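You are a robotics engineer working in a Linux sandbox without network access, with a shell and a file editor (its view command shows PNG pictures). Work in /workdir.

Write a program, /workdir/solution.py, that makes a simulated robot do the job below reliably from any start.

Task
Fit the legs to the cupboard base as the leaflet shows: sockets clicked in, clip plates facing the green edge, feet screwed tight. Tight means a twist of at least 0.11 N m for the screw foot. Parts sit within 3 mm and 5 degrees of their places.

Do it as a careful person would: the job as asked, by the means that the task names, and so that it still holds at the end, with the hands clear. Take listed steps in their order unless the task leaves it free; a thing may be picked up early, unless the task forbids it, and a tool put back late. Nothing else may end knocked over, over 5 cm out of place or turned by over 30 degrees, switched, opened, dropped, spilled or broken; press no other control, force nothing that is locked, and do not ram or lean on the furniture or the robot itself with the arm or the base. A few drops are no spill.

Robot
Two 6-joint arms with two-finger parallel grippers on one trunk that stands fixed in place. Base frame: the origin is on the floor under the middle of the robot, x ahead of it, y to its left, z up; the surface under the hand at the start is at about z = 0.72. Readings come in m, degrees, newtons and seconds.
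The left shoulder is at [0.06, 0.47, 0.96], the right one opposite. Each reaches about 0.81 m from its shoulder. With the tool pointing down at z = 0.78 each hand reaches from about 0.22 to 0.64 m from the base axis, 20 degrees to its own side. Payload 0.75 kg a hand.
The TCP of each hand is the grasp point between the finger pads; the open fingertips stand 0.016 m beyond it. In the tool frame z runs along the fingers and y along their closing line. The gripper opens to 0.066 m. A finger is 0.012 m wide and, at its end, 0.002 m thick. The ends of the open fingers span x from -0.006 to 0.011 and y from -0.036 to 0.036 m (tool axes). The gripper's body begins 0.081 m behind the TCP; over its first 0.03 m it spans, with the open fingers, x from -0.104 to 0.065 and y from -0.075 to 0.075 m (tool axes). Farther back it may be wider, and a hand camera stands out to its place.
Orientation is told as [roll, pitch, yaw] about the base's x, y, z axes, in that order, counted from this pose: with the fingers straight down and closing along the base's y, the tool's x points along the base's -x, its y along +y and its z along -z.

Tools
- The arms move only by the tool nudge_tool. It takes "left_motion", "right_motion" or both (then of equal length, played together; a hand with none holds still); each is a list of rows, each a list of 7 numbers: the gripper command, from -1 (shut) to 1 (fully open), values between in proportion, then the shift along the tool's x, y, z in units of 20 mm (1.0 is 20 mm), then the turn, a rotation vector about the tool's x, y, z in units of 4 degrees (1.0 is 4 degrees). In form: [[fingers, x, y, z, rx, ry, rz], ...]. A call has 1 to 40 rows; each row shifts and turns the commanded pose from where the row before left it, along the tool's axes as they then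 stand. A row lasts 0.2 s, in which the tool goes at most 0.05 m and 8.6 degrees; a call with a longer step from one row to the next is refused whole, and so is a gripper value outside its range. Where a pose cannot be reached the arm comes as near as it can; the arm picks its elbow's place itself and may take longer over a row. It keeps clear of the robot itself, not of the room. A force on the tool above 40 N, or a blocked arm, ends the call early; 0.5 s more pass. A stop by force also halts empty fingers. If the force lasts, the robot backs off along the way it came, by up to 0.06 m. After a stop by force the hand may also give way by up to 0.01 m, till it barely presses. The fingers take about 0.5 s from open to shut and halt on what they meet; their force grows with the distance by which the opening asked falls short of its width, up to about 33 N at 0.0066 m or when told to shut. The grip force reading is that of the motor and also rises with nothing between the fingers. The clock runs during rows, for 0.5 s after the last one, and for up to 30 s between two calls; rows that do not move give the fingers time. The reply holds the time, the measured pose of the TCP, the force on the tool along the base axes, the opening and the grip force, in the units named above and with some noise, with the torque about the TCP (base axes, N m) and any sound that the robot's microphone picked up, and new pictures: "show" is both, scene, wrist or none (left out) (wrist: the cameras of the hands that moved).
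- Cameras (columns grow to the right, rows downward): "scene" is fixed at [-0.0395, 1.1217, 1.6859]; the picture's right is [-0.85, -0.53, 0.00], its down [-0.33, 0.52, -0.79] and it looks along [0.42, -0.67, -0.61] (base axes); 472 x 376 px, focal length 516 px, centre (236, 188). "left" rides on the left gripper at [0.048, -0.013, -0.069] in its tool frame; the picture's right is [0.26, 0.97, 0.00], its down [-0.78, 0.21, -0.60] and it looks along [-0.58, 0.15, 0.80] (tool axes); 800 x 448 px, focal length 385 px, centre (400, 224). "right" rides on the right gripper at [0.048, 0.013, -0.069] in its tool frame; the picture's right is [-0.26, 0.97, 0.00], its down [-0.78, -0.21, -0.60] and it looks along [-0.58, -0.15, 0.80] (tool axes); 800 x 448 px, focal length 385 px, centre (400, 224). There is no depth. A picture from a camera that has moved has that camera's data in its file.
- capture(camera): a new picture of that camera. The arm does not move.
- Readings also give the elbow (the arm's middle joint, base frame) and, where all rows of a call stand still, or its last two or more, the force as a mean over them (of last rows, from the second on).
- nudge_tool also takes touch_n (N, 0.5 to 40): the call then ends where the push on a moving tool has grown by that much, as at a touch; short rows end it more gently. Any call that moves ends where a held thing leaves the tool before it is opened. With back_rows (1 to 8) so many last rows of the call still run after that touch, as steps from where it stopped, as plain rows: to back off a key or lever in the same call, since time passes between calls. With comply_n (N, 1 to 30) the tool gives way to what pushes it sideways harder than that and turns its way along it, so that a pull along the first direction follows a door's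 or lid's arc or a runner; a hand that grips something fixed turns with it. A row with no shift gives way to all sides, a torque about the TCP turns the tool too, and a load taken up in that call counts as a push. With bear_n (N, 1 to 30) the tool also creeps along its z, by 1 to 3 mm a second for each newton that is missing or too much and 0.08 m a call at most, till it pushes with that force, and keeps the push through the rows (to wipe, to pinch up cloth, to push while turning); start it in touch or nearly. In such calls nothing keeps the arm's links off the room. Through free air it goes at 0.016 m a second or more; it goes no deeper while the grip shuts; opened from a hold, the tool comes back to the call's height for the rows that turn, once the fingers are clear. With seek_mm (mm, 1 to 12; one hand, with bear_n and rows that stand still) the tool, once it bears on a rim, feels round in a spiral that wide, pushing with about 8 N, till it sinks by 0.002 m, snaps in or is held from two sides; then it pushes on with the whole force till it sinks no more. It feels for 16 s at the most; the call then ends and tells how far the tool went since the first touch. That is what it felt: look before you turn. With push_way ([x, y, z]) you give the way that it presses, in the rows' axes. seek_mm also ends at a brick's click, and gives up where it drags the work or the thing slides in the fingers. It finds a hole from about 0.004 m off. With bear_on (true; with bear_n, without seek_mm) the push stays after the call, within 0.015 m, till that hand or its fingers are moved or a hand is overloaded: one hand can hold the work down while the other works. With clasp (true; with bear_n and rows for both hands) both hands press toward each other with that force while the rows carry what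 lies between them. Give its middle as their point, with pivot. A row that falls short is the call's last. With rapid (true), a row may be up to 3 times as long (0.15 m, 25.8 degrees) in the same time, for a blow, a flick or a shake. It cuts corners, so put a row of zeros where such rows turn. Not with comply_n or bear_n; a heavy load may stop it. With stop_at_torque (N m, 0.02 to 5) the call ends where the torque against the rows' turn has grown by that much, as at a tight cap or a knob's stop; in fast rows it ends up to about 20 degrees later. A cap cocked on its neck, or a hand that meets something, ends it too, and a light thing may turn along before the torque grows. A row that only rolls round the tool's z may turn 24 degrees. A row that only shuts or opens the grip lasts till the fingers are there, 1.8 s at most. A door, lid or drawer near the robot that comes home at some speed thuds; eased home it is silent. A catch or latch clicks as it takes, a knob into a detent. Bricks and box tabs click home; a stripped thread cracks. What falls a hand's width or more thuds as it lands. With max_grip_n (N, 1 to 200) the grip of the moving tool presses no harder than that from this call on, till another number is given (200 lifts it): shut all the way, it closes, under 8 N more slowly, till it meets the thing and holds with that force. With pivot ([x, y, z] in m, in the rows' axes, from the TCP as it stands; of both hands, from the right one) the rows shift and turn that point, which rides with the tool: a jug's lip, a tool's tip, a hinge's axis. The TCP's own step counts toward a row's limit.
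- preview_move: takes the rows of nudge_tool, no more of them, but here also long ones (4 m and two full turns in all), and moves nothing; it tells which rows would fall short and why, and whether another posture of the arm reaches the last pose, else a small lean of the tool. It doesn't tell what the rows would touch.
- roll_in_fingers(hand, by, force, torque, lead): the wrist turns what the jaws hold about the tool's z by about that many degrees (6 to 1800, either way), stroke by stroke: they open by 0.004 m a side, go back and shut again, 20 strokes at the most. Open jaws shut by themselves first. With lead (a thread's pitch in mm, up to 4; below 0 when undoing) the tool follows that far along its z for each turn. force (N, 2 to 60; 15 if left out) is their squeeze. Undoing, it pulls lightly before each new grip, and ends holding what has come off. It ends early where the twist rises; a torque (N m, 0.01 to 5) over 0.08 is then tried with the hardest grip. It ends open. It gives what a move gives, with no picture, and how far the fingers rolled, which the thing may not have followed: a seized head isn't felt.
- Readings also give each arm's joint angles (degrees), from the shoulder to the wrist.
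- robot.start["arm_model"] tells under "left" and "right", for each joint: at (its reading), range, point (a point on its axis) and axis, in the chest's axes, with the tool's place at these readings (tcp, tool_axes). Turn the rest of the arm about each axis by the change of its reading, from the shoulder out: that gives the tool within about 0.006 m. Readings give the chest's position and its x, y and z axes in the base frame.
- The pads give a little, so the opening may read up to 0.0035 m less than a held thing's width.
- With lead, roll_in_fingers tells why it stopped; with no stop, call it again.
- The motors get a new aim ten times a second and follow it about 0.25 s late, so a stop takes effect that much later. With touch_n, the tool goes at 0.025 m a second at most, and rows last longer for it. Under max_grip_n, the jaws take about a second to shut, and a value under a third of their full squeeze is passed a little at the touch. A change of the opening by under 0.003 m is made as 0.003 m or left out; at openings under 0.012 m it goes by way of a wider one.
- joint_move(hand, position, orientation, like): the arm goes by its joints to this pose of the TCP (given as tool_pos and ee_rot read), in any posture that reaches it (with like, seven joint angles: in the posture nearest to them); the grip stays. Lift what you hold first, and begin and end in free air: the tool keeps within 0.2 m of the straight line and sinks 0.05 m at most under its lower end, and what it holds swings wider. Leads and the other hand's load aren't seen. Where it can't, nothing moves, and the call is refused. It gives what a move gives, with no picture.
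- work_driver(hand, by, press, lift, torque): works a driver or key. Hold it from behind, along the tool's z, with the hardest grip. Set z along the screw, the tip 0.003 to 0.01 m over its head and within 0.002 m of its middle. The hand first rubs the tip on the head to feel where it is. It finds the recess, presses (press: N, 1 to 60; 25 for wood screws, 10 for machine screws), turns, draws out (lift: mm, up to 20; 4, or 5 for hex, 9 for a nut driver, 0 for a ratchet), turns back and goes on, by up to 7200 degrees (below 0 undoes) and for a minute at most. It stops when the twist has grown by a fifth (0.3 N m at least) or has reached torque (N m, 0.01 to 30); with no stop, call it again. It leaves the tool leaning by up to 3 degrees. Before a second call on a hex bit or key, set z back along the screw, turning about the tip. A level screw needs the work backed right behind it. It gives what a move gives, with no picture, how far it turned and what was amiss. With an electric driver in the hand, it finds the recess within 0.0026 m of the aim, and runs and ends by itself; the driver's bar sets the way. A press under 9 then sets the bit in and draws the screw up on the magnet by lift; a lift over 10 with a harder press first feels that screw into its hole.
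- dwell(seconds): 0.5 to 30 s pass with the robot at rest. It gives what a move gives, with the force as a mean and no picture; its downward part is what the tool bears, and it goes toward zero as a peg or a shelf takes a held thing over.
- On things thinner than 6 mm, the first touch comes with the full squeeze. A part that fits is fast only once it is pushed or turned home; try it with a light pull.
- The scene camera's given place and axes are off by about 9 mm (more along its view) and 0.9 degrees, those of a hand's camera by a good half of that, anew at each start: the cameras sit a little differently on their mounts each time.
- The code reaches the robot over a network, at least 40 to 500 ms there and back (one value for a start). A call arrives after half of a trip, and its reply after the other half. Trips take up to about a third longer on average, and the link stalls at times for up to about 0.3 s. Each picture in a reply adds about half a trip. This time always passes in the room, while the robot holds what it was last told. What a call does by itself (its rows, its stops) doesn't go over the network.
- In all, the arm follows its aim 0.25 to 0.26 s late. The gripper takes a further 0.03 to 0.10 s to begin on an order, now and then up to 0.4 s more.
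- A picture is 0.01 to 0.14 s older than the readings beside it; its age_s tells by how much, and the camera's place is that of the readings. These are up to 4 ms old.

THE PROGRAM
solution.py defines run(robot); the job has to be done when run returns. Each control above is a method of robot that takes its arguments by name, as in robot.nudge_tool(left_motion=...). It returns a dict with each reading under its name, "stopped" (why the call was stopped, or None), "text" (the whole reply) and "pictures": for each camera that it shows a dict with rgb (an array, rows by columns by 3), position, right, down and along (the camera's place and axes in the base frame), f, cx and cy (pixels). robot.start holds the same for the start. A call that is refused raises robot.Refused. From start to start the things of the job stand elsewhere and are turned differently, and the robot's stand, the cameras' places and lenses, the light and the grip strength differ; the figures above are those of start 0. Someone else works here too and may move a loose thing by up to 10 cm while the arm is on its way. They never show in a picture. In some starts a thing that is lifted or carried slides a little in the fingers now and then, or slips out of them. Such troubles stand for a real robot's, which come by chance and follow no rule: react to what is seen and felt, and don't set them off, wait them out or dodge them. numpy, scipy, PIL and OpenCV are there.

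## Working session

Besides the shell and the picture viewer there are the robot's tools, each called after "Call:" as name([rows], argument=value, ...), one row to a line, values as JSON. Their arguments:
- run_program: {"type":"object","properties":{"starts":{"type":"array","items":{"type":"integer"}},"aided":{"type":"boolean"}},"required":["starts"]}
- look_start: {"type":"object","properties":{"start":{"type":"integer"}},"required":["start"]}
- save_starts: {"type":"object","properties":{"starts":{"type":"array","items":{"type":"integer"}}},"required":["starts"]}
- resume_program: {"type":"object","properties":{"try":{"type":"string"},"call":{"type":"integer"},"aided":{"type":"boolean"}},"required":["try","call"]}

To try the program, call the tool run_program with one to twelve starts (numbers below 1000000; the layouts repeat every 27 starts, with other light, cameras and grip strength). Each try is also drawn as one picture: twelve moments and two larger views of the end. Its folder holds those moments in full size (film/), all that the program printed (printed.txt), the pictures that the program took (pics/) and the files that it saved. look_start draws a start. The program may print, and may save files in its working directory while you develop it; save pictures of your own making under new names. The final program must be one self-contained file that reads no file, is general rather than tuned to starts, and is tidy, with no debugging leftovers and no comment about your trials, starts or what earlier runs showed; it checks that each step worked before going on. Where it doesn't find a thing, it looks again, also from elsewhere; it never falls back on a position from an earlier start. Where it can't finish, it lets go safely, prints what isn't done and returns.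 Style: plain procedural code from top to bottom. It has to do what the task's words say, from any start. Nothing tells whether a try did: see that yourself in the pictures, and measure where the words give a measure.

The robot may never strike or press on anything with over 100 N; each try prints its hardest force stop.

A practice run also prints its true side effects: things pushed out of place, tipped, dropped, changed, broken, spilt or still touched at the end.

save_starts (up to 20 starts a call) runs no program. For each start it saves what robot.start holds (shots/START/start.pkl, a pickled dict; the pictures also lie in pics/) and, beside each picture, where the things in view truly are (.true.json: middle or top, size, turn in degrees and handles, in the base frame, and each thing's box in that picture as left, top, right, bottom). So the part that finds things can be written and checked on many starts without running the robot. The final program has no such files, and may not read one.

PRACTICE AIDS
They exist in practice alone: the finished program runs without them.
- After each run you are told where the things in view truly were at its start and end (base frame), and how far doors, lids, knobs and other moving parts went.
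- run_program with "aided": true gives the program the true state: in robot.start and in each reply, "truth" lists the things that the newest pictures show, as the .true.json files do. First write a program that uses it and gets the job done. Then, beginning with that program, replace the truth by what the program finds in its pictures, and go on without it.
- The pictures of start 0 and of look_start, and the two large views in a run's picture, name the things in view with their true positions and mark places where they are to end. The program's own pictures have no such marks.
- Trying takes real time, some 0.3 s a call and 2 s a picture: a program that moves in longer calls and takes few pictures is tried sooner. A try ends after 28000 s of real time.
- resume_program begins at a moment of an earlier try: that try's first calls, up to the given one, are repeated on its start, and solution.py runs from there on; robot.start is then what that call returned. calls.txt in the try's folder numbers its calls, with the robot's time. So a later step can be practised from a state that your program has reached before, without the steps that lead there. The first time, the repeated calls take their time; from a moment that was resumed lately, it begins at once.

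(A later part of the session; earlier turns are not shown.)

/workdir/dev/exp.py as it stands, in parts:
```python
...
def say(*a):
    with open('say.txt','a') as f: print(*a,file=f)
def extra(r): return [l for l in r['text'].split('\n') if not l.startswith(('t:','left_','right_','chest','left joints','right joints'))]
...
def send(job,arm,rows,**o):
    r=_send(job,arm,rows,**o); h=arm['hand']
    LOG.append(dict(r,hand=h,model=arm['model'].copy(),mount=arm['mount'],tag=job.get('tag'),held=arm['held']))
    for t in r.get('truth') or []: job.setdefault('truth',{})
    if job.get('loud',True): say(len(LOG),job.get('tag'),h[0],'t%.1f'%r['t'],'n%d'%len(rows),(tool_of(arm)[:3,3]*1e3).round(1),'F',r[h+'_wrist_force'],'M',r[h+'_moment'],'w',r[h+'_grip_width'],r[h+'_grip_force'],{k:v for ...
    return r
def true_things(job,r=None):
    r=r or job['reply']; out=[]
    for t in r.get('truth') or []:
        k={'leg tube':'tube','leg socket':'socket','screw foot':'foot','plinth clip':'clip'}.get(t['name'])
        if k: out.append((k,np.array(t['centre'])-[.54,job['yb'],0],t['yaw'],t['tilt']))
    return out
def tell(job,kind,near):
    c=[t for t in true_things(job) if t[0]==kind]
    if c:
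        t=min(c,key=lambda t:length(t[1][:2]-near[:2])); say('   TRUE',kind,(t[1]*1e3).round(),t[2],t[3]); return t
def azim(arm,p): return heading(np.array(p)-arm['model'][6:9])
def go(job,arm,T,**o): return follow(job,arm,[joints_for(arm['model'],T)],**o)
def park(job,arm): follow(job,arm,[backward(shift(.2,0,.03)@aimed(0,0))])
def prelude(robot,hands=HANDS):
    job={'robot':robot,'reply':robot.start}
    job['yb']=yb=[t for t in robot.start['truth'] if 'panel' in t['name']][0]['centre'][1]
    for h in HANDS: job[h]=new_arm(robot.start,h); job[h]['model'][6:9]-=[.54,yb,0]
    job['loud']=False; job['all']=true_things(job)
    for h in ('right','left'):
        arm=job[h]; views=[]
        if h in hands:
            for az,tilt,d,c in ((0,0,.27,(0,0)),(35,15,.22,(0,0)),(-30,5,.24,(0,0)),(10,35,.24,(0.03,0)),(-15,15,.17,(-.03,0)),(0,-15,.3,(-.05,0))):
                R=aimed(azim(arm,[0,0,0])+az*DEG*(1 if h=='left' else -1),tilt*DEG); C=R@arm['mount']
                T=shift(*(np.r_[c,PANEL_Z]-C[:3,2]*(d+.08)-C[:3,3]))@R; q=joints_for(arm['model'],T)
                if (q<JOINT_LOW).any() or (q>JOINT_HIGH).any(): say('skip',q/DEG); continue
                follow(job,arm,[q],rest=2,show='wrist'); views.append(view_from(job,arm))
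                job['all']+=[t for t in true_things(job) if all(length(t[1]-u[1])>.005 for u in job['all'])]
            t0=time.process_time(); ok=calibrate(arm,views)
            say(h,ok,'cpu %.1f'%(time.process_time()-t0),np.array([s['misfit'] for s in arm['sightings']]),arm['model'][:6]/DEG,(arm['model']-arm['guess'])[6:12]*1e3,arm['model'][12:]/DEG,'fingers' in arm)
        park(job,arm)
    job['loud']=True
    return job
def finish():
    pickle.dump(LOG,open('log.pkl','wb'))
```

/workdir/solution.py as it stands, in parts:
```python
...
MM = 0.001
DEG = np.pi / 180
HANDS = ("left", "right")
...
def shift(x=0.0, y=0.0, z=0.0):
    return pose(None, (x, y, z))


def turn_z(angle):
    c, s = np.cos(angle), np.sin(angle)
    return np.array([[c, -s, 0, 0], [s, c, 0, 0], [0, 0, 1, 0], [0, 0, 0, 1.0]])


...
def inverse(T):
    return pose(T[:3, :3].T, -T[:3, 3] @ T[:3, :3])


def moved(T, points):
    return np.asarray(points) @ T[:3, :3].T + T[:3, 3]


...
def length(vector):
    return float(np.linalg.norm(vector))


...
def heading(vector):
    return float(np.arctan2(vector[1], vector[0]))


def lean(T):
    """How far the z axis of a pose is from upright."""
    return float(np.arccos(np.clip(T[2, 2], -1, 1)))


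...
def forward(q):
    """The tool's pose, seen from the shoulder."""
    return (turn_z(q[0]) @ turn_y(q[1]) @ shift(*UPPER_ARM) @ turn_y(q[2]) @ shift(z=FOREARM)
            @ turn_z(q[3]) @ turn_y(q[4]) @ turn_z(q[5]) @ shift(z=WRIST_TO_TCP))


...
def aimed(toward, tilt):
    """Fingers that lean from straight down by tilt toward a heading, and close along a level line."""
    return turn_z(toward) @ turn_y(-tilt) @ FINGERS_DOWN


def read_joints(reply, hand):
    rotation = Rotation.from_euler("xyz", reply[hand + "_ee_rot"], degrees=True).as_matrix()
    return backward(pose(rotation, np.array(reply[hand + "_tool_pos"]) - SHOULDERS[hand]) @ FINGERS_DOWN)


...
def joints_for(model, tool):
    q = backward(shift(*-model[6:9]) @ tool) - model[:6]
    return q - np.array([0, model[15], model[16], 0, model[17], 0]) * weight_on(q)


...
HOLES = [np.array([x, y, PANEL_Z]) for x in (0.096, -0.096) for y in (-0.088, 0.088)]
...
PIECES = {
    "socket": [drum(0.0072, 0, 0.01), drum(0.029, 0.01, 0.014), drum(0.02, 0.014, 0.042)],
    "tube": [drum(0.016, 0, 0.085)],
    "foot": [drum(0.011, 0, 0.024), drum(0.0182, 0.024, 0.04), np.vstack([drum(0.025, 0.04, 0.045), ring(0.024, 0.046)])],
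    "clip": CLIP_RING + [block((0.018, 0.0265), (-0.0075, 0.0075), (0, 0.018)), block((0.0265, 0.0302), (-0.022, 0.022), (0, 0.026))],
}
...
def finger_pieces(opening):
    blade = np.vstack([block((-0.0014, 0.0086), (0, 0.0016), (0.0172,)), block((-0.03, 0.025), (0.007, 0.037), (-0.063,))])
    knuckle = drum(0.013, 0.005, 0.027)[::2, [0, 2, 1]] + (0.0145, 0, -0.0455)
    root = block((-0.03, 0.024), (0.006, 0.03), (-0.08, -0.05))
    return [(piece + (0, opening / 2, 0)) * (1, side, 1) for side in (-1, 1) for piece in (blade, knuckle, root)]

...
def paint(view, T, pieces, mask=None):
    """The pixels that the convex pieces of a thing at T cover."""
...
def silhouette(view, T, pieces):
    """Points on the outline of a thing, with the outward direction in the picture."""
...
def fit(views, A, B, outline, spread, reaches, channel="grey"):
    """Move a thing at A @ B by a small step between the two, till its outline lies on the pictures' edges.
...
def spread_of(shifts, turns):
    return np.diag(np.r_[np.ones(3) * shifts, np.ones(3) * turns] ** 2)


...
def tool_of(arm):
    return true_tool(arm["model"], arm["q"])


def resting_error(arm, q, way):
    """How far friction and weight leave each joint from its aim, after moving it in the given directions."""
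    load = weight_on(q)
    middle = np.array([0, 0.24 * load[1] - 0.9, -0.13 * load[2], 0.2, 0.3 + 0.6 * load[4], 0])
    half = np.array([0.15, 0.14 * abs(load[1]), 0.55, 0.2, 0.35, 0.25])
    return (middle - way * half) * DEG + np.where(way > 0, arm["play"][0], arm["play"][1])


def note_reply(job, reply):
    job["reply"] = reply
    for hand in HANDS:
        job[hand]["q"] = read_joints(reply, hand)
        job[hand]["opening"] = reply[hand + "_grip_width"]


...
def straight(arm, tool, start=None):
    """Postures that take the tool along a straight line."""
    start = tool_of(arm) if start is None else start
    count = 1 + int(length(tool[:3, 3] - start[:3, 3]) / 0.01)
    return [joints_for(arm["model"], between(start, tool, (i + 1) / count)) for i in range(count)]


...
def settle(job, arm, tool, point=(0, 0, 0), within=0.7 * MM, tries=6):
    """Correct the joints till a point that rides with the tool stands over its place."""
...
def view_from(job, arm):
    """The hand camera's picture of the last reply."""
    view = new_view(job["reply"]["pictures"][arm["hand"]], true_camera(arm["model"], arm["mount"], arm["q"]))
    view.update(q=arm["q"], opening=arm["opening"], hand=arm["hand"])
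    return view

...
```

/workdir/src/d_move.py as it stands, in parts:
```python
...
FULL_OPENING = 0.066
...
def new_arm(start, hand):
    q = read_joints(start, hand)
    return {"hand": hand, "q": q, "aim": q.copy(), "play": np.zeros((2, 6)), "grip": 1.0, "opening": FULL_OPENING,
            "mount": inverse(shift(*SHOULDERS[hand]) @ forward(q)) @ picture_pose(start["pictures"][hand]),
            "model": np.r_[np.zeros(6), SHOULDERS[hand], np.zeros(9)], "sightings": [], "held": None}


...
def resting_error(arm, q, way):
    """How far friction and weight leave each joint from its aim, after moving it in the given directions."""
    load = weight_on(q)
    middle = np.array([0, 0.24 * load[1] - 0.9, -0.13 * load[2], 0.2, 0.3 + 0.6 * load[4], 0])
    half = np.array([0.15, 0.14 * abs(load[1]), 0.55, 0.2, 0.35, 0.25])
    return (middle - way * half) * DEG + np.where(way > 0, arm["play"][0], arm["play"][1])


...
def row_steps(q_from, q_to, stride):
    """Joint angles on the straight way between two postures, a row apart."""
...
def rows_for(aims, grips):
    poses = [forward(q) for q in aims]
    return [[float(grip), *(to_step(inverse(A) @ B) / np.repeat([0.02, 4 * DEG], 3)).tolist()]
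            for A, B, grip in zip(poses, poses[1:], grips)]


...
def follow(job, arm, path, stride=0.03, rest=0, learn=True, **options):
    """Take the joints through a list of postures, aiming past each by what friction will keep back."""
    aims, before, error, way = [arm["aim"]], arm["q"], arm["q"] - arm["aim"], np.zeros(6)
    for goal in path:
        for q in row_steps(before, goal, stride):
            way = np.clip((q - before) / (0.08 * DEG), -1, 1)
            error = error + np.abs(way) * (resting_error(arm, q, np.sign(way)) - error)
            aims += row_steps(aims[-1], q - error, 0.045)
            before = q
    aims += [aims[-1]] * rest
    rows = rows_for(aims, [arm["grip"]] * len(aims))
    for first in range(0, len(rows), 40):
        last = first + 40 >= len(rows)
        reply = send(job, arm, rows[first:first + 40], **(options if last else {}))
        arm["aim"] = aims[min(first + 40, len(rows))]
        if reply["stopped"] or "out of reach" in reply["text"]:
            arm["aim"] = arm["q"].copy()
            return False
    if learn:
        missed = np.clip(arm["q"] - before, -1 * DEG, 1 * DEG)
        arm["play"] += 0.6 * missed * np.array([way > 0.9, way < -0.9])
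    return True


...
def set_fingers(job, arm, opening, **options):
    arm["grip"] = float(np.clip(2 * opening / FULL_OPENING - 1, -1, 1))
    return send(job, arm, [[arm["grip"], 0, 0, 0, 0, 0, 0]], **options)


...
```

View /workdir/pics/m1.png

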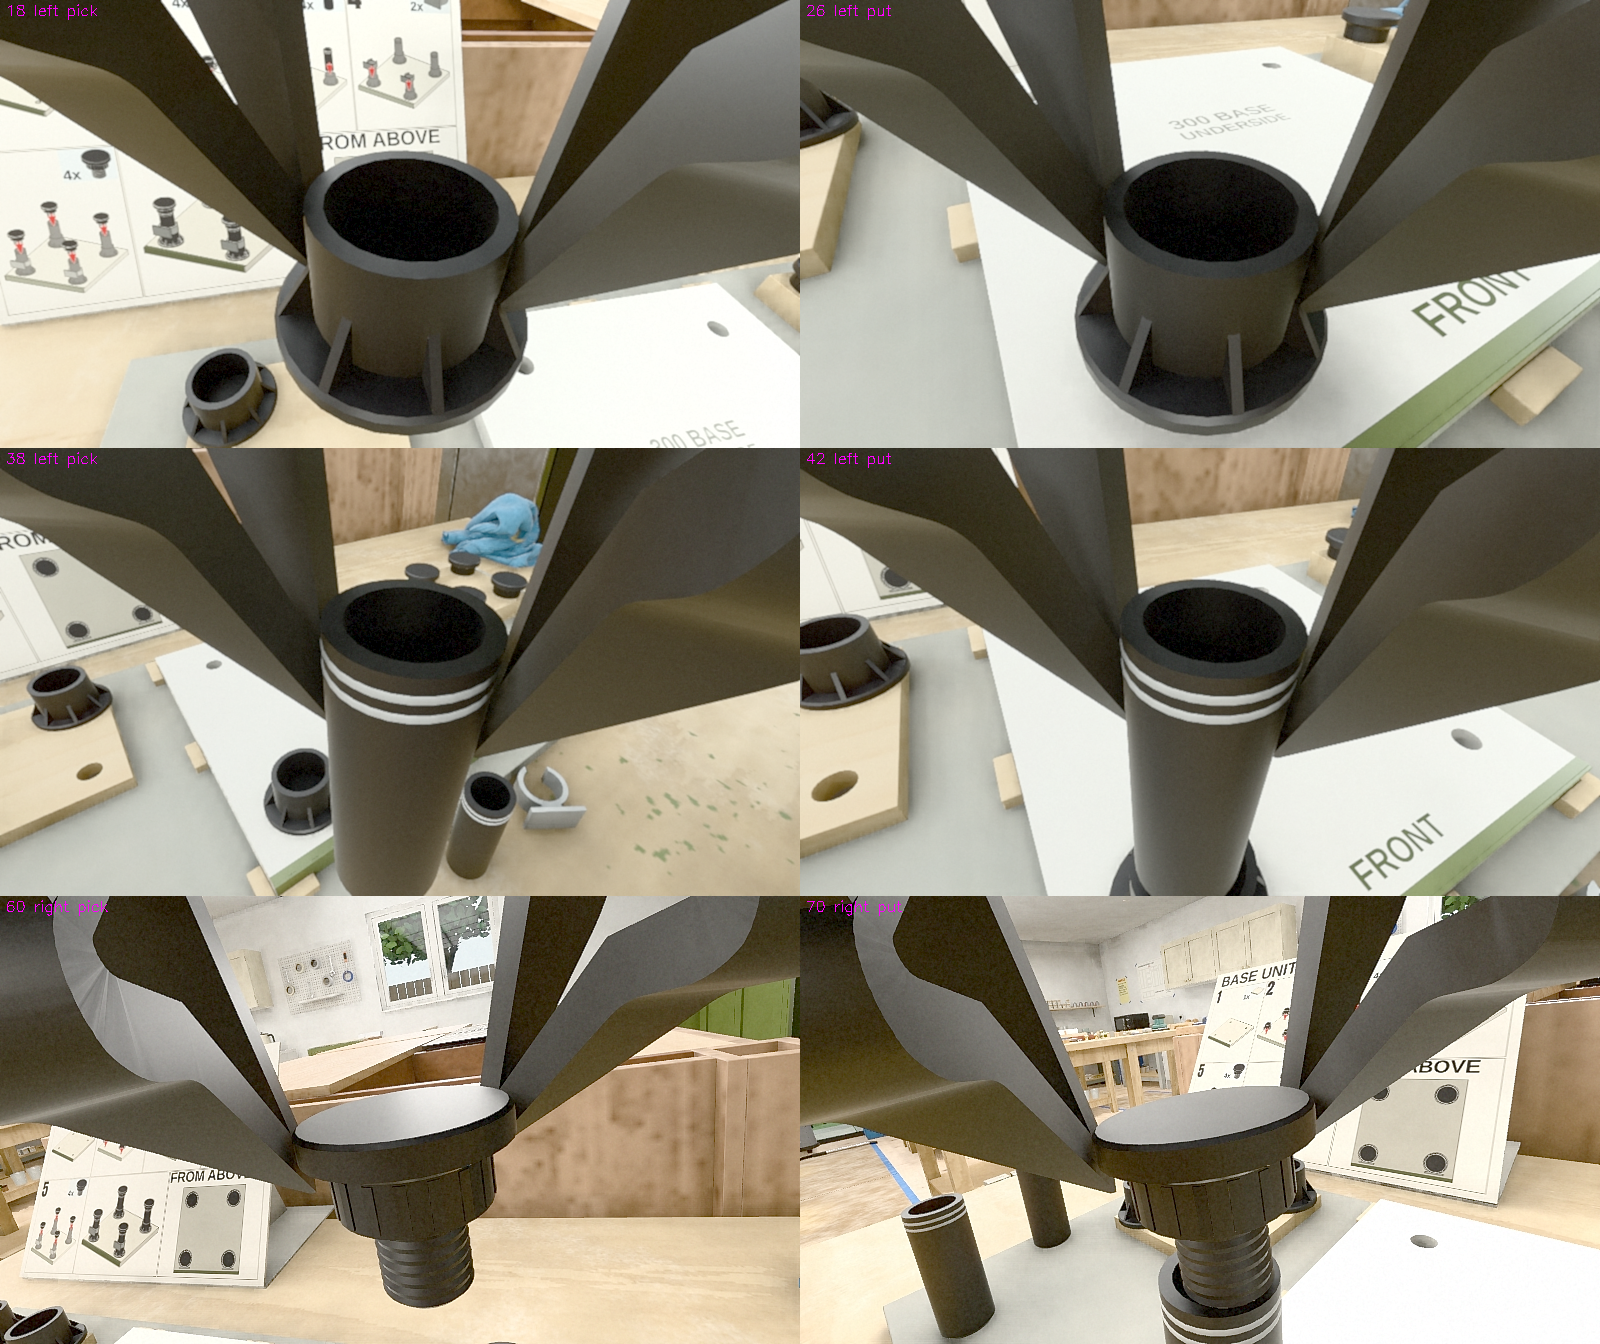

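```bash
cd /workdir; cat >> dev/exp.py <<'E'
def resumed(robot,name,yb):
    job={'robot':robot,'reply':robot.start,'yb':yb,'loud':True}; L=pickle.load(open(f'/workdir/runs/{name}/log.pkl','rb'))
    for h in HANDS:
        l=[l for l in L if l['hand']==h][-1]; q=read_joints(robot.start,h)
        job[h]={"hand":h,"q":q,"aim":q.copy(),"play":np.zeros((2,6)),"grip":1.0,"opening":.066,"mount":l['mount'],"model":l['model'],"sightings":[],"held":None}
        job[h]['aim']=q-resting_error(job[h],q,np.zeros(6))
    return job
def still(job,arm,n=1,**o): return send(job,arm,[[arm['grip'],0,0,0,0,0,0]]*n,**o)
def down(arm): return (tool_of(arm)[:3,:3].T@[0,0,-1.]).tolist()
def tells(job,near):
    say('   TRUE',*[(t[0],(t[1]*1e3).round(),t[2],t[3]) for t in true_things(job) if length(t[1][:2]-near[:2])<.04])
_follow=follow
def follow(job,arm,path,**o):
    q0=arm['q'].copy(); r=_follow(job,arm,path,**o)
    if job.get('loud',True) and job.get('joints',True): say('      q',(arm['q']/DEG).round(1),'move',(arm['q']-q0)/DEG,'miss',(arm['q']-path[-1])/DEG,'dq',(arm['q']-arm['aim'])/DEG)
    return r
E
cat > dev/e2.py <<'E'
def run(robot):
    job=resumed(robot,'008_start2',.01); L,Rr=job['left'],job['right']; base=HOLES[3]
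    try:
        follow(job,Rr,straight(Rr,shift(z=.06)@tool_of(Rr))); park(job,Rr)
        p=base+[0,0,.118]; T=shift(*p)@aimed(azim(L,p),0)@shift(-.0025)
        go(job,L,shift(z=.07)@T); follow(job,L,straight(L,shift(z=.03)@T),stride=.01); settle(job,L,shift(z=.03)@T,within=1.5*MM,tries=2)
        follow(job,L,straight(L,T),stride=.005); settle(job,L,T,within=1*MM,tries=3); still(job,L,show='both'); tells(job,base)
        for i in range(9):
            t0=time.time(); r=robot.roll_in_fingers(hand='left',by=180,force=15,lead=4,torque=0.15); note_reply(job,r)
            say('roll',r['t'],'%.0f'%(time.time()-t0),(tool_of(L)[:3,3]*1e3).round(1),r['left_grip_width'],r['stopped'],extra(r),[k for k in r if not k.startswith(('left','right'))] if i==0 else '')
            L['grip']=2*r['left_grip_width']/.066-1; L['grip']=min(L['grip'],1); still(job,L,show='both'); tells(job,base)
    finally: finish()
E
cat src/[a-w]_*.py dev/exp.py dev/e2.py > solution.py; tail -3 runs/008_start2/calls.txt | cut -c1-200
```

```text
74 196.0 s nudge_tool
75 198.8 s nudge_tool
76 201.6 s nudge_tool
```

Call:
resume_program(try="008_start2", call=76, aided=true)

```text
start 2: the program ran to its end; ended at 758 s after 26 calls; force stops 0; side effects: none; picture: runs/009_start2/film.png
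truly, at the start (base frame, m): leg tube middle [0.327, 0.117, 0.762], turned 94.0 degrees; leg tube middle [0.414, 0.304, 0.78], turned -165.0 degrees; leg tube middle [0.35, 0.019, 0.762], turned 124.0 degrees; leg tube middle [0.496, 0.357, 0.78], turned -62.0 degrees; plinth clip middle [0.345, -0.067, 0.733], turned -125.0 degrees; plinth clip middle [0.381, -0.255, 0.751], turned -143.0 degrees; leg socket middle [0.65, 0.215, 0.761], turned -90.0 degrees; leg socket middle [0.65, 0.3, 0.761], turned -90.0 degrees; leg socket middle [0.565, 0.215, 0.761], turned -90.0 degrees; leg socket middle [0.565, 0.3, 0.761], turned -90.0 degrees; screw foot middle [0.65, -0.195, 0.763], turned -90.0 degrees; screw foot middle [0.65, -0.28, 0.763], turned -90.0 degrees; screw foot middle [0.565, -0.195, 0.763], turned -90.0 degrees; screw foot middle [0.565, -0.28, 0.763], turned -90.0 degrees; cupboard base panel middle [0.54, 0.01, 0.747], turned -90.0 degrees; leg kit board middle [0.54, 0.01, 0.742], turned -90.0 degrees
truly, at the end (base frame, m): leg tube middle [0.445, 0.096, 0.804], turned 128.0 degrees; leg tube middle [0.414, 0.304, 0.78], turned -165.0 degrees; leg tube middle [0.35, 0.019, 0.762], turned 124.0 degrees; leg tube middle [0.496, 0.357, 0.78], turned -62.0 degrees; plinth clip middle [0.345, -0.067, 0.733], turned -125.0 degrees; plinth clip middle [0.381, -0.255, 0.751], turned -143.0 degrees; leg socket middle [0.65, 0.215, 0.761], turned -90.0 degrees; leg socket middle [0.65, 0.3, 0.761], turned -90.0 degrees; leg socket middle [0.444, 0.097, 0.768], turned 41.0 degrees; leg socket middle [0.565, 0.3, 0.761], turned -90.0 degrees; screw foot middle [0.65, -0.195, 0.763], turned -90.0 degrees; screw foot middle [0.65, -0.28, 0.763], turned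 -90.0 degrees; screw foot middle [0.445, 0.094, 0.852], turned -58.0 degrees; screw foot middle [0.565, -0.28, 0.763], turned -90.0 degrees; cupboard base panel middle [0.54, 0.009, 0.747], turned -90.0 degrees; leg kit board middle [0.54, 0.01, 0.742], turned -90.0 degrees
```

```bash
cd /workdir; cut -c1-600 runs/009_start2/say.txt
```

```text
1 None r t203.8 n7 [-94.   89.9 969.9] F [0.2, 0.2, -4.5] M [0.13, -0.1, 0.01] w 0.0655 0.1   
      q [57.  45.  46.8 -3.5 45.8  2.5] move [-0.11 -1.15 -8.18  0.4   9.93 -0.59] miss [-0.11  0.91 -0.45 -0.05  0.14  0.  ] dq [-0.11  3.58 -0.46 -0.05  0.42  0.25]
2 None r t209.8 n26 [-284.  -474.5  982.6] F [5.5, 0.0, 0.4] M [-0.04, -0.19, 0.02] w 0.0655 0.1   
      q [  0.5 -28.1 131.6   0.1  77.8   0.4] move [-56.51 -73.11  84.77   3.64  32.08  -2.09] miss [ 0.52  0.94  0.69  0.11 -0.34  0.4 ] dq [ 0.67  1.27 -0.34  0.11 -0.3   0.65]
3 None l t214.0 n17 [-94.2  89.4 949.2] F [-8.6, 8.3, -2.7] M [-0.13, -0.08, 0.01] w 0.0658 0.1   
      q [-44.7  39.8  51.5   3.   89.5   0.9] move [-44.68  67.46 -79.41   2.74  10.5    1.65] miss [-0.17 -0.82  0.47  1.11  0.2   0.05] dq [-0.02 -0.86  0.54  1.11  0.15 -0.2 ]
4 None l t215.8 n5 [-93.9  89.3 902.3] F [0.1, -1.2, 2.5] M [0.11, 0.02, 0.01] w 0.0658 0.1   
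      q [-44.8  41.4  57.6   3.1  82.3   0.4] move [-0.03  1.63  6.06  0.14 -7.18 -0.43] miss [-0.2  -0.1   0.52  1.25 -0.05 -0.37] dq [-0.34 -0.63 -0.51  1.65  0.59 -0.33]
5 None l t216.8 n1 [-94.1  87.2 903.3] F [-6.6, 6.1, -0.5] M [0.05, -0.01, 0.04] w 0.0658 0.0   
      q [-44.6  41.5  57.1   2.3  82.4   0.7] move [ 0.12  0.13 -0.45 -0.81  0.11  0.24] miss [-0.08  0.03  0.07  0.44  0.07 -0.14] dq [-0.23 -0.56  0.42  1.44  0.34 -0.36]
6 None l t218.8 n6 [-93.3  87.4 873.7] F [2.0, -1.4, 2.9] M [0.14, 0.1, 0.01] w 0.0658 0.0   
      q [-44.5  43.   60.1   2.2  77.9   0.7] move [ 0.13  1.5   3.02 -0.17 -4.52  0.09] miss [ 0.05  0.13 -0.18  0.27  0.21 -0.05] dq [-0.15 -0.43 -0.89  1.54  0.83 -0.36]
7 None l t219.9 n1 [-94.1  86.4 875.1] F [6.9, -6.6, -0.6] M [-0.02, -0.04, -0.02] w 0.0658 0.0   
      q [-44.5  42.7  60.4   1.9  77.6   0.8] move [-0.02 -0.3   0.26 -0.31 -0.26  0.03] miss [ 0.03 -0.17  0.08 -0.04 -0.05 -0.02] dq [ 0.01  2.23 -0.73  1.39  0.69 -0.34]
8 None l t220.9 n1 [-94.2  86.3 875.5] F [7.2, -6.1, -0.9] M [0.02, -0.03, -0.02] w 0.0658 0.0   
   TRUE ('tube', array([-96.,  88., 804.]), 103.0, 0) ('socket', array([-96.,  88., 767.]), -109.0, 0) ('foot', array([-96.,  88., 854.]), -59.0, 0)
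roll 274.9 79 [-93.8  86.  839.7] 0.066 None ['fingers rolled: 180.0', 'strokes: 4'] ['stopped', 'text', 't', 'chest position', 'chest axes', 'fingers rolled', 'strokes', 'truth', 'pictures']
9 None l t275.9 n1 [-94.   85.9 839.5] F [1.1, -0.6, 1.2] M [0.11, 0.06, -0.02] w 0.066 0.0   
   TRUE ('tube', array([-95.,  88., 804.]), -43.0, 0) ('socket', array([-96.,  88., 767.]), -109.0, 0) ('foot', array([-95.,  88., 854.]), 122.0, 0)
roll 330.2 97 [-91.7  84.4 844.4] 0.066 None ['fingers rolled: 180.0', 'strokes: 4'] 
10 None l t331.2 n1 [-91.8  84.5 844.2] F [-1.4, 0.6, 1.3] M [0.04, 0.07, 0.02] w 0.066 0.0   
   TRUE ('tube', array([-96.,  88., 804.]), 164.0, 0) ('socket', array([-96.,  88., 767.]), -109.0, 0) ('foot', array([-96.,  88., 854.]), -58.0, 0)
roll 399.1 112 [-100.    85.9  832.5] 0.066 None ['fingers rolled: 180.0', 'strokes: 4'] 
11 None l t400.1 n1 [-100.    86.1  832.4] F [2.9, -3.1, 0.2] M [-0.05, -0.09, 0.04] w 0.066 0.1   
   TRUE ('tube', array([-96.,  88., 804.]), 128.0, 0) ('socket', array([-96.,  87., 767.]), -109.0, 0) ('foot', array([-96.,  88., 853.]), 124.0, 0)
roll 458.9 93 [-95.9  86.5 817.9] 0.066 None ['fingers rolled: 180.0', 'strokes: 3'] 
12 None l t459.9 n1 [-96.   86.6 817.7] F [-0.9, -0.5, 2.0] M [-0.06, 0.04, 0.01] w 0.066 0.1   
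   TRUE ('tube', array([-96.,  87., 803.]), 60.0, 0) ('socket', array([-96.,  87., 767.]), -110.0, 0) ('foot', array([-96.,  87., 852.]), -55.0, 0)
roll 523.6 125 [-98.1  82.9 809.4] 0.0655 None ['fingers rolled: 46.0', 'strokes: 3'] 
13 None l t524.5 n1 [-98.3  82.9 809.3] F [4.3, -3.2, 0.1] M [0.09, 0.13, -0.02] w 0.0655 0.1   
   TRUE ('tube', array([-96.,  87., 804.]), 13.0, 0) ('socket', array([-96.,  87., 767.]), -136.0, 0) ('foot', array([-96.,  87., 852.]), -125.0, 0)
roll 595.0 125 [-94.1  83.  808.3] 0.066 None ['fingers rolled: 63.0', 'strokes: 3'] 
14 None l t596.0 n1 [-94.3  83.  808. ] F [1.4, 0.6, 0.8] M [0.05, 0.09, 0.06] w 0.066 0.0   
   TRUE ('tube', array([-96.,  87., 804.]), -5.0, 1) ('socket', array([-96.,  87., 767.]), -136.0, 1) ('foot', array([-96.,  86., 851.]), 177.0, 1)
roll 658.7 111 [-96.2  84.3 804.5] 0.066 the twist at the wrist rose to the torque asked for ['fingers rolled: 7.0', 'strokes: 3', 'stopped: the twist at the wrist rose to the torque asked for'] 
15 None l t659.7 n1 [-96.2  84.3 804.5] F [0.9, -1.1, 0.8] M [0.11, 0.11, -0.01] w 0.066 0.1   
   TRUE ('tube', array([-94.,  86., 805.]), -17.0, 2) ('socket', array([-95.,  86., 768.]), -147.0, 2) ('foot', array([-92.,  84., 852.]), 163.0, 2)
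roll 684.4 74 [-97.2  84.6 804.4] 0.0582 the twist at the wrist rose to the torque asked for ['fingers rolled: 19.0', 'strokes: 2', 'stopped: the twist at the wrist rose to the torque asked for'] 
16 None l t685.4 n1 [-97.3  84.6 804.4] F [2.8, -4.6, 2.1] M [0.12, 0.12, -0.01] w 0.0582 0.1   
   TRUE ('tube', array([-94.,  84., 805.]), -46.0, 3) ('socket', array([-95.,  86., 768.]), -176.0, 3) ('foot', array([-94.,  82., 852.]), 134.0, 3)
roll 756.8 176 [-96.3  82.  810.9] 0.066 None ['fingers rolled: 180.0', 'strokes: 5'] 
17 None l t757.9 n1 [-96.2  82.  810.9] F [0.5, -1.9, -0.6] M [0.01, 0.0, 0.01] w 0.066 0.0   
   TRUE ('tube', array([-95.,  86., 804.]), 128.0, 2) ('socket', array([-96.,  87., 768.]), 41.0, 2) ('foot', array([-95.,  84., 852.]), -58.0, 2)
```

```bash
cd /workdir; python - <<'E'
s=open('src/d_move.py').read()
s=s.replace('''"play": np.zeros((2, 6)), "grip": 1.0, "opening": FULL_OPENING,
''','''"grip": 1.0, "opening": FULL_OPENING,
            "play": np.zeros((6, 2)), "play_doubt": np.tile(np.diag([0.5, 0.15]) ** 2, (6, 1, 1)),
''')
s=s.replace('''    return (middle - way * half) * DEG + np.where(way > 0, arm["play"][0], arm["play"][1])
''','''    return (middle + arm["play"][:, 0] - way * (half + arm["play"][:, 1])) * DEG


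def learn_play(arm, way, missed):
    """Update the middle and the half width of each joint's play from how far a gentle move has missed."""
    for joint in np.flatnonzero(np.abs(way) > 0.9):
        effect = np.array([1, -np.sign(way[joint])])
        doubt = arm["play_doubt"][joint] + np.diag([0.12, 0.04]) ** 2
        gain = doubt @ effect / (effect @ doubt @ effect + 0.18 ** 2)
        arm["play"][joint] += gain * np.clip(missed[joint] / DEG, -1.2, 1.2)
        arm["play_doubt"][joint] = doubt - np.outer(gain, effect @ doubt)
''')
s=s.replace('''    if learn:
        missed = np.clip(arm["q"] - before, -1 * DEG, 1 * DEG)
        arm["play"] += 0.6 * missed * np.array([way > 0.9, way < -0.9])
''','''    if learn and stride <= 0.015:
        learn_play(arm, way, arm["q"] - before)
''')
s+='''

STIFFNESS = np.array([43.0, 265.0, 227.0, 10.0, 37.0, 10.0])


def push_offsets(arm, point, force):
    """How far past its place each joint must aim for a point on the tool to push straight down."""
    height = moved(forward(arm["q"]), point)[2]
    rise = np.array([moved(forward(arm["q"] + 1e-5 * unit), point)[2] - height for unit in np.eye(6)]) / 1e-5
    return -force * rise / STIFFNESS


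def aim_at(job, arm, aim, stride=0.006, **options):
    aims = [arm["aim"]] + row_steps(arm["aim"], aim, stride)
    reply = send(job, arm, rows_for(aims, [arm["grip"]] * len(aims)), **options)
    arm["aim"] = arm["q"].copy() if reply["stopped"] or "out of reach" in reply["text"] else aim
    return reply
'''
open('src/d_move.py','w').write(s)
s=open('dev/exp.py').read()
s=s.replace('"play":np.zeros((2,6))','"play":np.zeros((6,2)),"play_doubt":np.tile(np.diag([0.5, 0.15])**2,(6,1,1))').replace("held=arm['held'])","held=arm['held'],aim=arm['aim'])")
s=s.replace("((0,0,.27,(0,0)),(35,15,.22,(0,0)),(-30,5,.24,(0,0)),(10,35,.24,(0.03,0)),(-15,15,.17,(-.03,0)),(0,-15,.3,(-.05,0)))","((0,5,.27,(-.03,0)),(35,20,.22,(0,0)),(-30,12,.24,(-.02,0)),(10,35,.24,(0.03,0)),(-15,20,.17,(-.03,0)),(0,-5,.28,(-.1,0)),(20,30,.13,(-.03,0)))")
open('dev/exp.py','w').write(s)
E
cat > dev/e3.py <<'E'
def dark_outline(kind):
    def outline(view,T):
        p,o=silhouette(view,T,PIECES[kind]); return p,o,np.ones(len(p))
    return outline
def measure_held(job,arm,kind):
    v=view_from(job,arm); T=tool_of(arm); v['hidden']=cv2.dilate(paint(v,T,finger_pieces(arm['opening'])),np.ones((7,7)))
    f=fit([v],T,arm['held'],dark_outline(kind),spread_of(.003,5*DEG),(14,8,4,2,2)); arm['held']=inverse(T)@f['pose']
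    say('   held step',f['step']*[1e3,1e3,1e3,57.3,57.3,57.3],f['on_edge'],f['in_sight'],'middle',moved(f['pose'],[0,0,{'socket':.021,'tube':.0425,'foot':.023}[kind]])*1e3,'lean %.1f'%(lean(f['pose'])/DEG))
def pick(job,arm,kind,P,h,tilt,az=None):
    job['tag']='pick'; p=P+[0,0,h]; R=aimed(azim(arm,p) if az is None else az,tilt); T=shift(*p)@R@shift(-.0025)
    go(job,arm,shift(z=.96-p[2])@T); follow(job,arm,straight(arm,shift(z=.05)@T),stride=.025); follow(job,arm,straight(arm,shift(z=.03)@T),stride=.008)
    settle(job,arm,shift(z=.03)@T,within=2*MM,tries=3)
    follow(job,arm,straight(arm,T),stride=.006); settle(job,arm,T,within=1.5*MM,tries=1)
    set_fingers(job,arm,0); T=tool_of(arm); arm['held']=inverse(T)@shift(*P)
    follow(job,arm,straight(arm,shift(z=.03)@T),stride=.006); follow(job,arm,straight(arm,shift(z=.96-p[2])@T),stride=.025)
def tool_for(arm,base,az=None):
    G=inverse(arm['held']); az=azim(arm,base) if az is None else az
    return shift(*base)@turn_z(az-heading(G[:3,1])+np.pi/2)@G
def put(job,arm,kind,base,depth,off=(0,0,0),forces=(6,12,18,24,30)):
    job['tag']='put'; T=tool_for(arm,base+off)
    go(job,arm,shift(z=.96-T[2,3])@T); follow(job,arm,straight(arm,shift(z=.04)@T),stride=.025); follow(job,arm,straight(arm,shift(z=.02)@T),stride=.008,rest=1,show='wrist')
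    measure_held(job,arm,kind); tell(job,kind,base); T=tool_for(arm,base+off); tip=arm['held'][:3,3]
    follow(job,arm,straight(arm,shift(z=.005)@T),stride=.004); settle(job,arm,shift(z=.005)@T,tip,within=.8*MM,tries=4)
    def rep(): say('   tip',(moved(tool_of(arm),tip)-base)*1e3,'lean %.1f'%(lean(tool_of(arm)@arm['held'])/DEG))
    rep(); job['tag']='in'
    follow(job,arm,straight(arm,shift(z=-depth)@T,shift(z=.005)@T),stride=.004,learn=False,show='wrist'); rep(); tell(job,kind,base)
    job['tag']='press'; extra_aim=np.zeros(6)
    for F in forces:
        z=moved(tool_of(arm),tip)[2]-base[2]; here=joints_for(arm['model'],shift(z=z)@T); nxt=joints_for(arm['model'],shift(z=z-.001)@T)
        dev=arm['q']-here; extra_aim-=.6*dev*[1,0,1,1,1,1]
        aim=nxt-resting_error(arm,nxt,np.array([0,1,0,0,0,0]))+push_offsets(arm,tip,F)+extra_aim
        r=aim_at(job,arm,aim,show='wrist'); rep(); tell(job,kind,base); say('      F',F,'dev',(arm['q']-joints_for(arm['model'],shift(z=moved(tool_of(arm),tip)[2]-base[2])@T))/DEG,'dq',(arm['q']-arm['aim'])/DEG)
        if 'snap' in r['text'] or r['stopped']: break
    aim_at(job,arm,arm['q']-resting_error(arm,arm['q'],np.zeros(6))); rep()
def leave(job,arm,kind,base):
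    job['tag']='leave'; set_fingers(job,arm,.066); T=tool_of(arm); arm['held']=None
    follow(job,arm,straight(arm,shift(z=.04)@T),stride=.008,learn=False,show='wrist'); tell(job,kind,base);  follow(job,arm,straight(arm,shift(z=.96-T[2,3])@T),learn=False)
def run(robot):
    job=prelude(robot,('left',)); L,Rr=job['left'],job['right']
    try:
        case={.11:0,.01:1,-.04:2,-.09:3}[round(job['yb'],2)]; tilt=(30,15,25,25)[case]*DEG; base=HOLES[(1,3,3,3)[case]]
        off=np.array([(0,0,0),(0,0,0),(0,.0015,0),(0.002,0,0)][case])
        pick(job,L,'socket',np.array([.025,.205,.74]),.040,tilt); put(job,L,'socket',base,.008,off); leave(job,L,'socket',base)
        tubes=[t for t in job['all'] if t[0]=='tube' and t[3]==0]; t=min(tubes,key=lambda t:t[1][0])[1]
        pick(job,L,'tube',t-[0,0,.0425],.070,tilt,az=azim(L,t)+(.5 if case==0 else 0)); put(job,L,'tube',base+[0,0,.032],.026,off)
        job['tag']='pull'; T=tool_of(L); follow(job,L,straight(L,shift(z=.006)@T),stride=.003,learn=False,show='wrist'); tells(job,base)
        follow(job,L,straight(L,T),stride=.003,learn=False,show='wrist'); tells(job,base)
        leave(job,L,'tube',base)
    finally: finish()
E
cat src/[a-w]_*.py dev/exp.py dev/e3.py > solution.py
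```

```text
(no output)
```

Call:
run_program(starts=[0,2,3,5], aided=true)

```text
start 0: the program ran to its end; ended at 125 s after 54 calls; force stops 0; side effects: none; picture: runs/010_start0/film.png
truly, at the start (base frame, m): leg tube middle [0.335, 0.397, 0.762], turned 73.0 degrees; leg tube middle [0.485, 0.4, 0.78], turned -90.0 degrees; leg tube middle [0.447, 0.341, 0.78], turned 127.0 degrees; leg tube middle [0.417, 0.4, 0.78], turned -90.0 degrees; plinth clip middle [0.429, -0.075, 0.751], turned 152.0 degrees; plinth clip middle [0.4, -0.152, 0.751], turned 111.0 degrees; leg socket middle [0.65, 0.315, 0.761], turned -90.0 degrees; leg socket middle [0.65, 0.4, 0.761], turned -90.0 degrees; leg socket middle [0.565, 0.315, 0.761], turned -90.0 degrees; leg socket middle [0.565, 0.4, 0.761], turned -90.0 degrees; screw foot middle [0.65, -0.095, 0.763], turned -90.0 degrees; screw foot middle [0.65, -0.18, 0.763], turned -90.0 degrees; screw foot middle [0.565, -0.095, 0.763], turned -90.0 degrees; screw foot middle [0.565, -0.18, 0.763], turned -90.0 degrees; cupboard base panel middle [0.54, 0.11, 0.747], turned -90.0 degrees; leg kit board middle [0.54, 0.11, 0.742], turned -90.0 degrees
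truly, at the end (base frame, m): leg tube middle [0.638, 0.199, 0.805], turned 31.0 degrees; leg tube middle [0.485, 0.4, 0.78], turned -90.0 degrees; leg tube middle [0.447, 0.341, 0.78], turned 127.0 degrees; leg tube middle [0.417, 0.4, 0.78], turned -90.0 degrees; plinth clip middle [0.429, -0.075, 0.751], turned 152.0 degrees; plinth clip middle [0.4, -0.152, 0.751], turned 111.0 degrees; leg socket middle [0.65, 0.315, 0.761], turned -90.0 degrees; leg socket middle [0.65, 0.4, 0.761], turned -90.0 degrees; leg socket middle [0.637, 0.198, 0.768], turned -97.0 degrees; leg socket middle [0.565, 0.4, 0.761], turned -90.0 degrees; screw foot middle [0.65, -0.095, 0.763], turned -90.0 degrees; screw foot middle [0.65, -0.18, 0.763], turned -90.0 degrees; screw foot middle [0.565, -0.095, 0.763], turned -90.0 degrees; cupboard base panel middle [0.54, 0.11, 0.747], turned -90.0 degrees; leg kit board middle [0.54, 0.11, 0.742], turned -90.0 degrees; cupboard base leaflet middle [0.829, 0.383, 0.853], turned -90.0 degrees

start 2: the program ran to its end; ended at 128 s after 55 calls; force stops 0; side effects: none; picture: runs/010_start2/film.png
truly, at the start (base frame, m): leg tube middle [0.327, 0.117, 0.762], turned 94.0 degrees; leg tube middle [0.414, 0.304, 0.78], turned -165.0 degrees; leg tube middle [0.35, 0.019, 0.762], turned 124.0 degrees; leg tube middle [0.496, 0.357, 0.78], turned -62.0 degrees; plinth clip middle [0.345, -0.067, 0.733], turned -125.0 degrees; plinth clip middle [0.381, -0.255, 0.751], turned -143.0 degrees; leg socket middle [0.65, 0.215, 0.761], turned -90.0 degrees; leg socket middle [0.65, 0.3, 0.761], turned -90.0 degrees; leg socket middle [0.565, 0.215, 0.761], turned -90.0 degrees; leg socket middle [0.565, 0.3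, 0.761], turned -90.0 degrees; screw foot middle [0.65, -0.195, 0.763], turned -90.0 degrees; screw foot middle [0.65, -0.28, 0.763], turned -90.0 degrees; screw foot middle [0.565, -0.195, 0.763], turned -90.0 degrees; screw foot middle [0.565, -0.28, 0.763], turned -90.0 degrees; cupboard base panel middle [0.54, 0.01, 0.747], turned -90.0 degrees; leg kit board middle [0.54, 0.01, 0.742], turned -90.0 degrees
truly, at the end (base frame, m): leg tube middle [0.442, 0.098, 0.804], turned 99.0 degrees; leg tube middle [0.414, 0.304, 0.78], turned -165.0 degrees; leg tube middle [0.35, 0.019, 0.762], turned 124.0 degrees; leg tube middle [0.496, 0.357, 0.78], turned -62.0 degrees; plinth clip middle [0.345, -0.067, 0.733], turned -125.0 degrees; plinth clip middle [0.381, -0.255, 0.751], turned -143.0 degrees; leg socket middle [0.65, 0.215, 0.761], turned -90.0 degrees; leg socket middle [0.65, 0.3, 0.761], turned -90.0 degrees; leg socket middle [0.443, 0.098, 0.768], turned -111.0 degrees; leg socket middle [0.565, 0.3, 0.761], turned -90.0 degrees; screw foot middle [0.65, -0.195, 0.763], turned -90.0 degrees; screw foot middle [0.65, -0.28, 0.763], turned -90.0 degrees; screw foot middle [0.565, -0.195, 0.763], turned -90.0 degrees; screw foot middle [0.565, -0.28, 0.763], turned -90.0 degrees; cupboard base panel middle [0.54, 0.01, 0.747], turned -90.0 degrees; leg kit board middle [0.54, 0.01, 0.742], turned -90.0 degrees

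start 3: the program ran to its end; ended at 136 s after 61 calls; force stops 0; side effects: none; picture: runs/010_start3/film.png
truly, at the start (base frame, m): leg tube middle [0.323, 0.249, 0.762], turned 26.0 degrees; leg tube middle [0.485, 0.25, 0.78], turned -90.0 degrees; leg tube middle [0.336, 0.103, 0.762], turned 154.0 degrees; leg tube middle [0.474, 0.301, 0.78], turned 16.0 degrees; plinth clip middle [0.318, -0.208, 0.733], turned 155.0 degrees; plinth clip middle [0.429, -0.219, 0.751], turned -81.0 degrees; leg socket middle [0.65, 0.165, 0.761], turned -90.0 degrees; leg socket middle [0.65, 0.25, 0.761], turned -90.0 degrees; leg socket middle [0.565, 0.165, 0.761], turned -90.0 degrees; leg socket middle [0.565, 0.25, 0.761], turned -90.0 degrees; screw foot middle [0.65, -0.245, 0.763], turned -90.0 degrees; screw foot middle [0.65, -0.33, 0.763], turned -90.0 degrees; screw foot middle [0.565, -0.245, 0.763], turned -90.0 degrees; screw foot middle [0.565, -0.33, 0.763], turned -90.0 degrees; cupboard base panel middle [0.54, -0.04, 0.747], turned -90.0 degrees; leg kit board middle [0.54, -0.04, 0.742], turned -90.0 degrees
truly, at the end (base frame, m): leg tube middle [0.44, 0.053, 0.807], turned 15.0 degrees; leg tube middle [0.485, 0.25, 0.78], turned -90.0 degrees; leg tube middle [0.336, 0.103, 0.762], turned 154.0 degrees; leg tube middle [0.474, 0.301, 0.78], turned 16.0 degrees; plinth clip middle [0.318, -0.208, 0.733], turned 155.0 degrees; plinth clip middle [0.429, -0.219, 0.751], turned -81.0 degrees; leg socket middle [0.65, 0.165, 0.761], turned -90.0 degrees; leg socket middle [0.65, 0.25, 0.761], turned -90.0 degrees; leg socket middle [0.442, 0.05, 0.77], turned -106.0 degrees; leg socket middle [0.565, 0.25, 0.761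], turned -90.0 degrees; screw foot middle [0.65, -0.245, 0.763], turned -90.0 degrees; screw foot middle [0.65, -0.33, 0.763], turned -90.0 degrees; screw foot middle [0.565, -0.245, 0.763], turned -90.0 degrees; cupboard base panel middle [0.54, -0.04, 0.747], turned -90.0 degrees; leg kit board middle [0.54, -0.04, 0.742], turned -90.0 degrees

start 5: the program ran to its end; ended at 122 s after 55 calls; force stops 0; side effects: none; picture: runs/010_start5/film.png
truly, at the start (base frame, m): leg tube middle [0.349, -0.113, 0.762], turned -165.0 degrees; leg tube middle [0.473, 0.251, 0.78], turned 50.0 degrees; leg tube middle [0.468, 0.111, 0.78], turned 162.0 degrees; leg tube middle [0.417, 0.2, 0.78], turned -90.0 degrees; plinth clip middle [0.321, 0.011, 0.733], turned -24.0 degrees; plinth clip middle [0.383, -0.353, 0.751], turned 81.0 degrees; leg socket middle [0.65, 0.115, 0.761], turned -90.0 degrees; leg socket middle [0.65, 0.2, 0.761], turned -90.0 degrees; leg socket middle [0.565, 0.115, 0.761], turned -90.0 degrees; leg socket middle [0.565, 0.2, 0.761], turned -90.0 degrees; screw foot middle [0.65, -0.295, 0.763], turned -90.0 degrees; screw foot middle [0.65, -0.38, 0.763], turned -90.0 degrees; screw foot middle [0.565, -0.295, 0.763], turned -90.0 degrees; cupboard base panel middle [0.54, -0.09, 0.747], turned -90.0 degrees; leg kit board middle [0.54, -0.09, 0.742], turned -90.0 degrees
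truly, at the end (base frame, m): leg tube middle [0.446, -0.001, 0.804], turned -152.0 degrees; leg tube middle [0.473, 0.251, 0.78], turned 50.0 degrees; leg tube middle [0.468, 0.111, 0.78], turned 162.0 degrees; leg tube middle [0.417, 0.2, 0.78], turned -90.0 degrees; plinth clip middle [0.321, 0.011, 0.733], turned -24.0 degrees; plinth clip middle [0.383, -0.353, 0.751], turned 81.0 degrees; leg socket middle [0.65, 0.115, 0.761], turned -90.0 degrees; leg socket middle [0.65, 0.2, 0.761], turned -90.0 degrees; leg socket middle [0.445, -0.001, 0.768], turned -103.0 degrees; leg socket middle [0.565, 0.2, 0.761], turned -90.0 degrees; screw foot middle [0.65, -0.295, 0.763], turned -90.0 degrees; screw foot middle [0.65, -0.38, 0.763], turned -90.0 degrees; screw foot middle [0.565, -0.295, 0.763], turned -90.0 degrees; screw foot middle [0.565, -0.38, 0.763], turned -90.0 degrees; cupboard base panel middle [0.54, -0.09, 0.747], turned -90.0 degrees; leg kit board middle [0.54, -0.09, 0.742], turned -90.0 degrees
```

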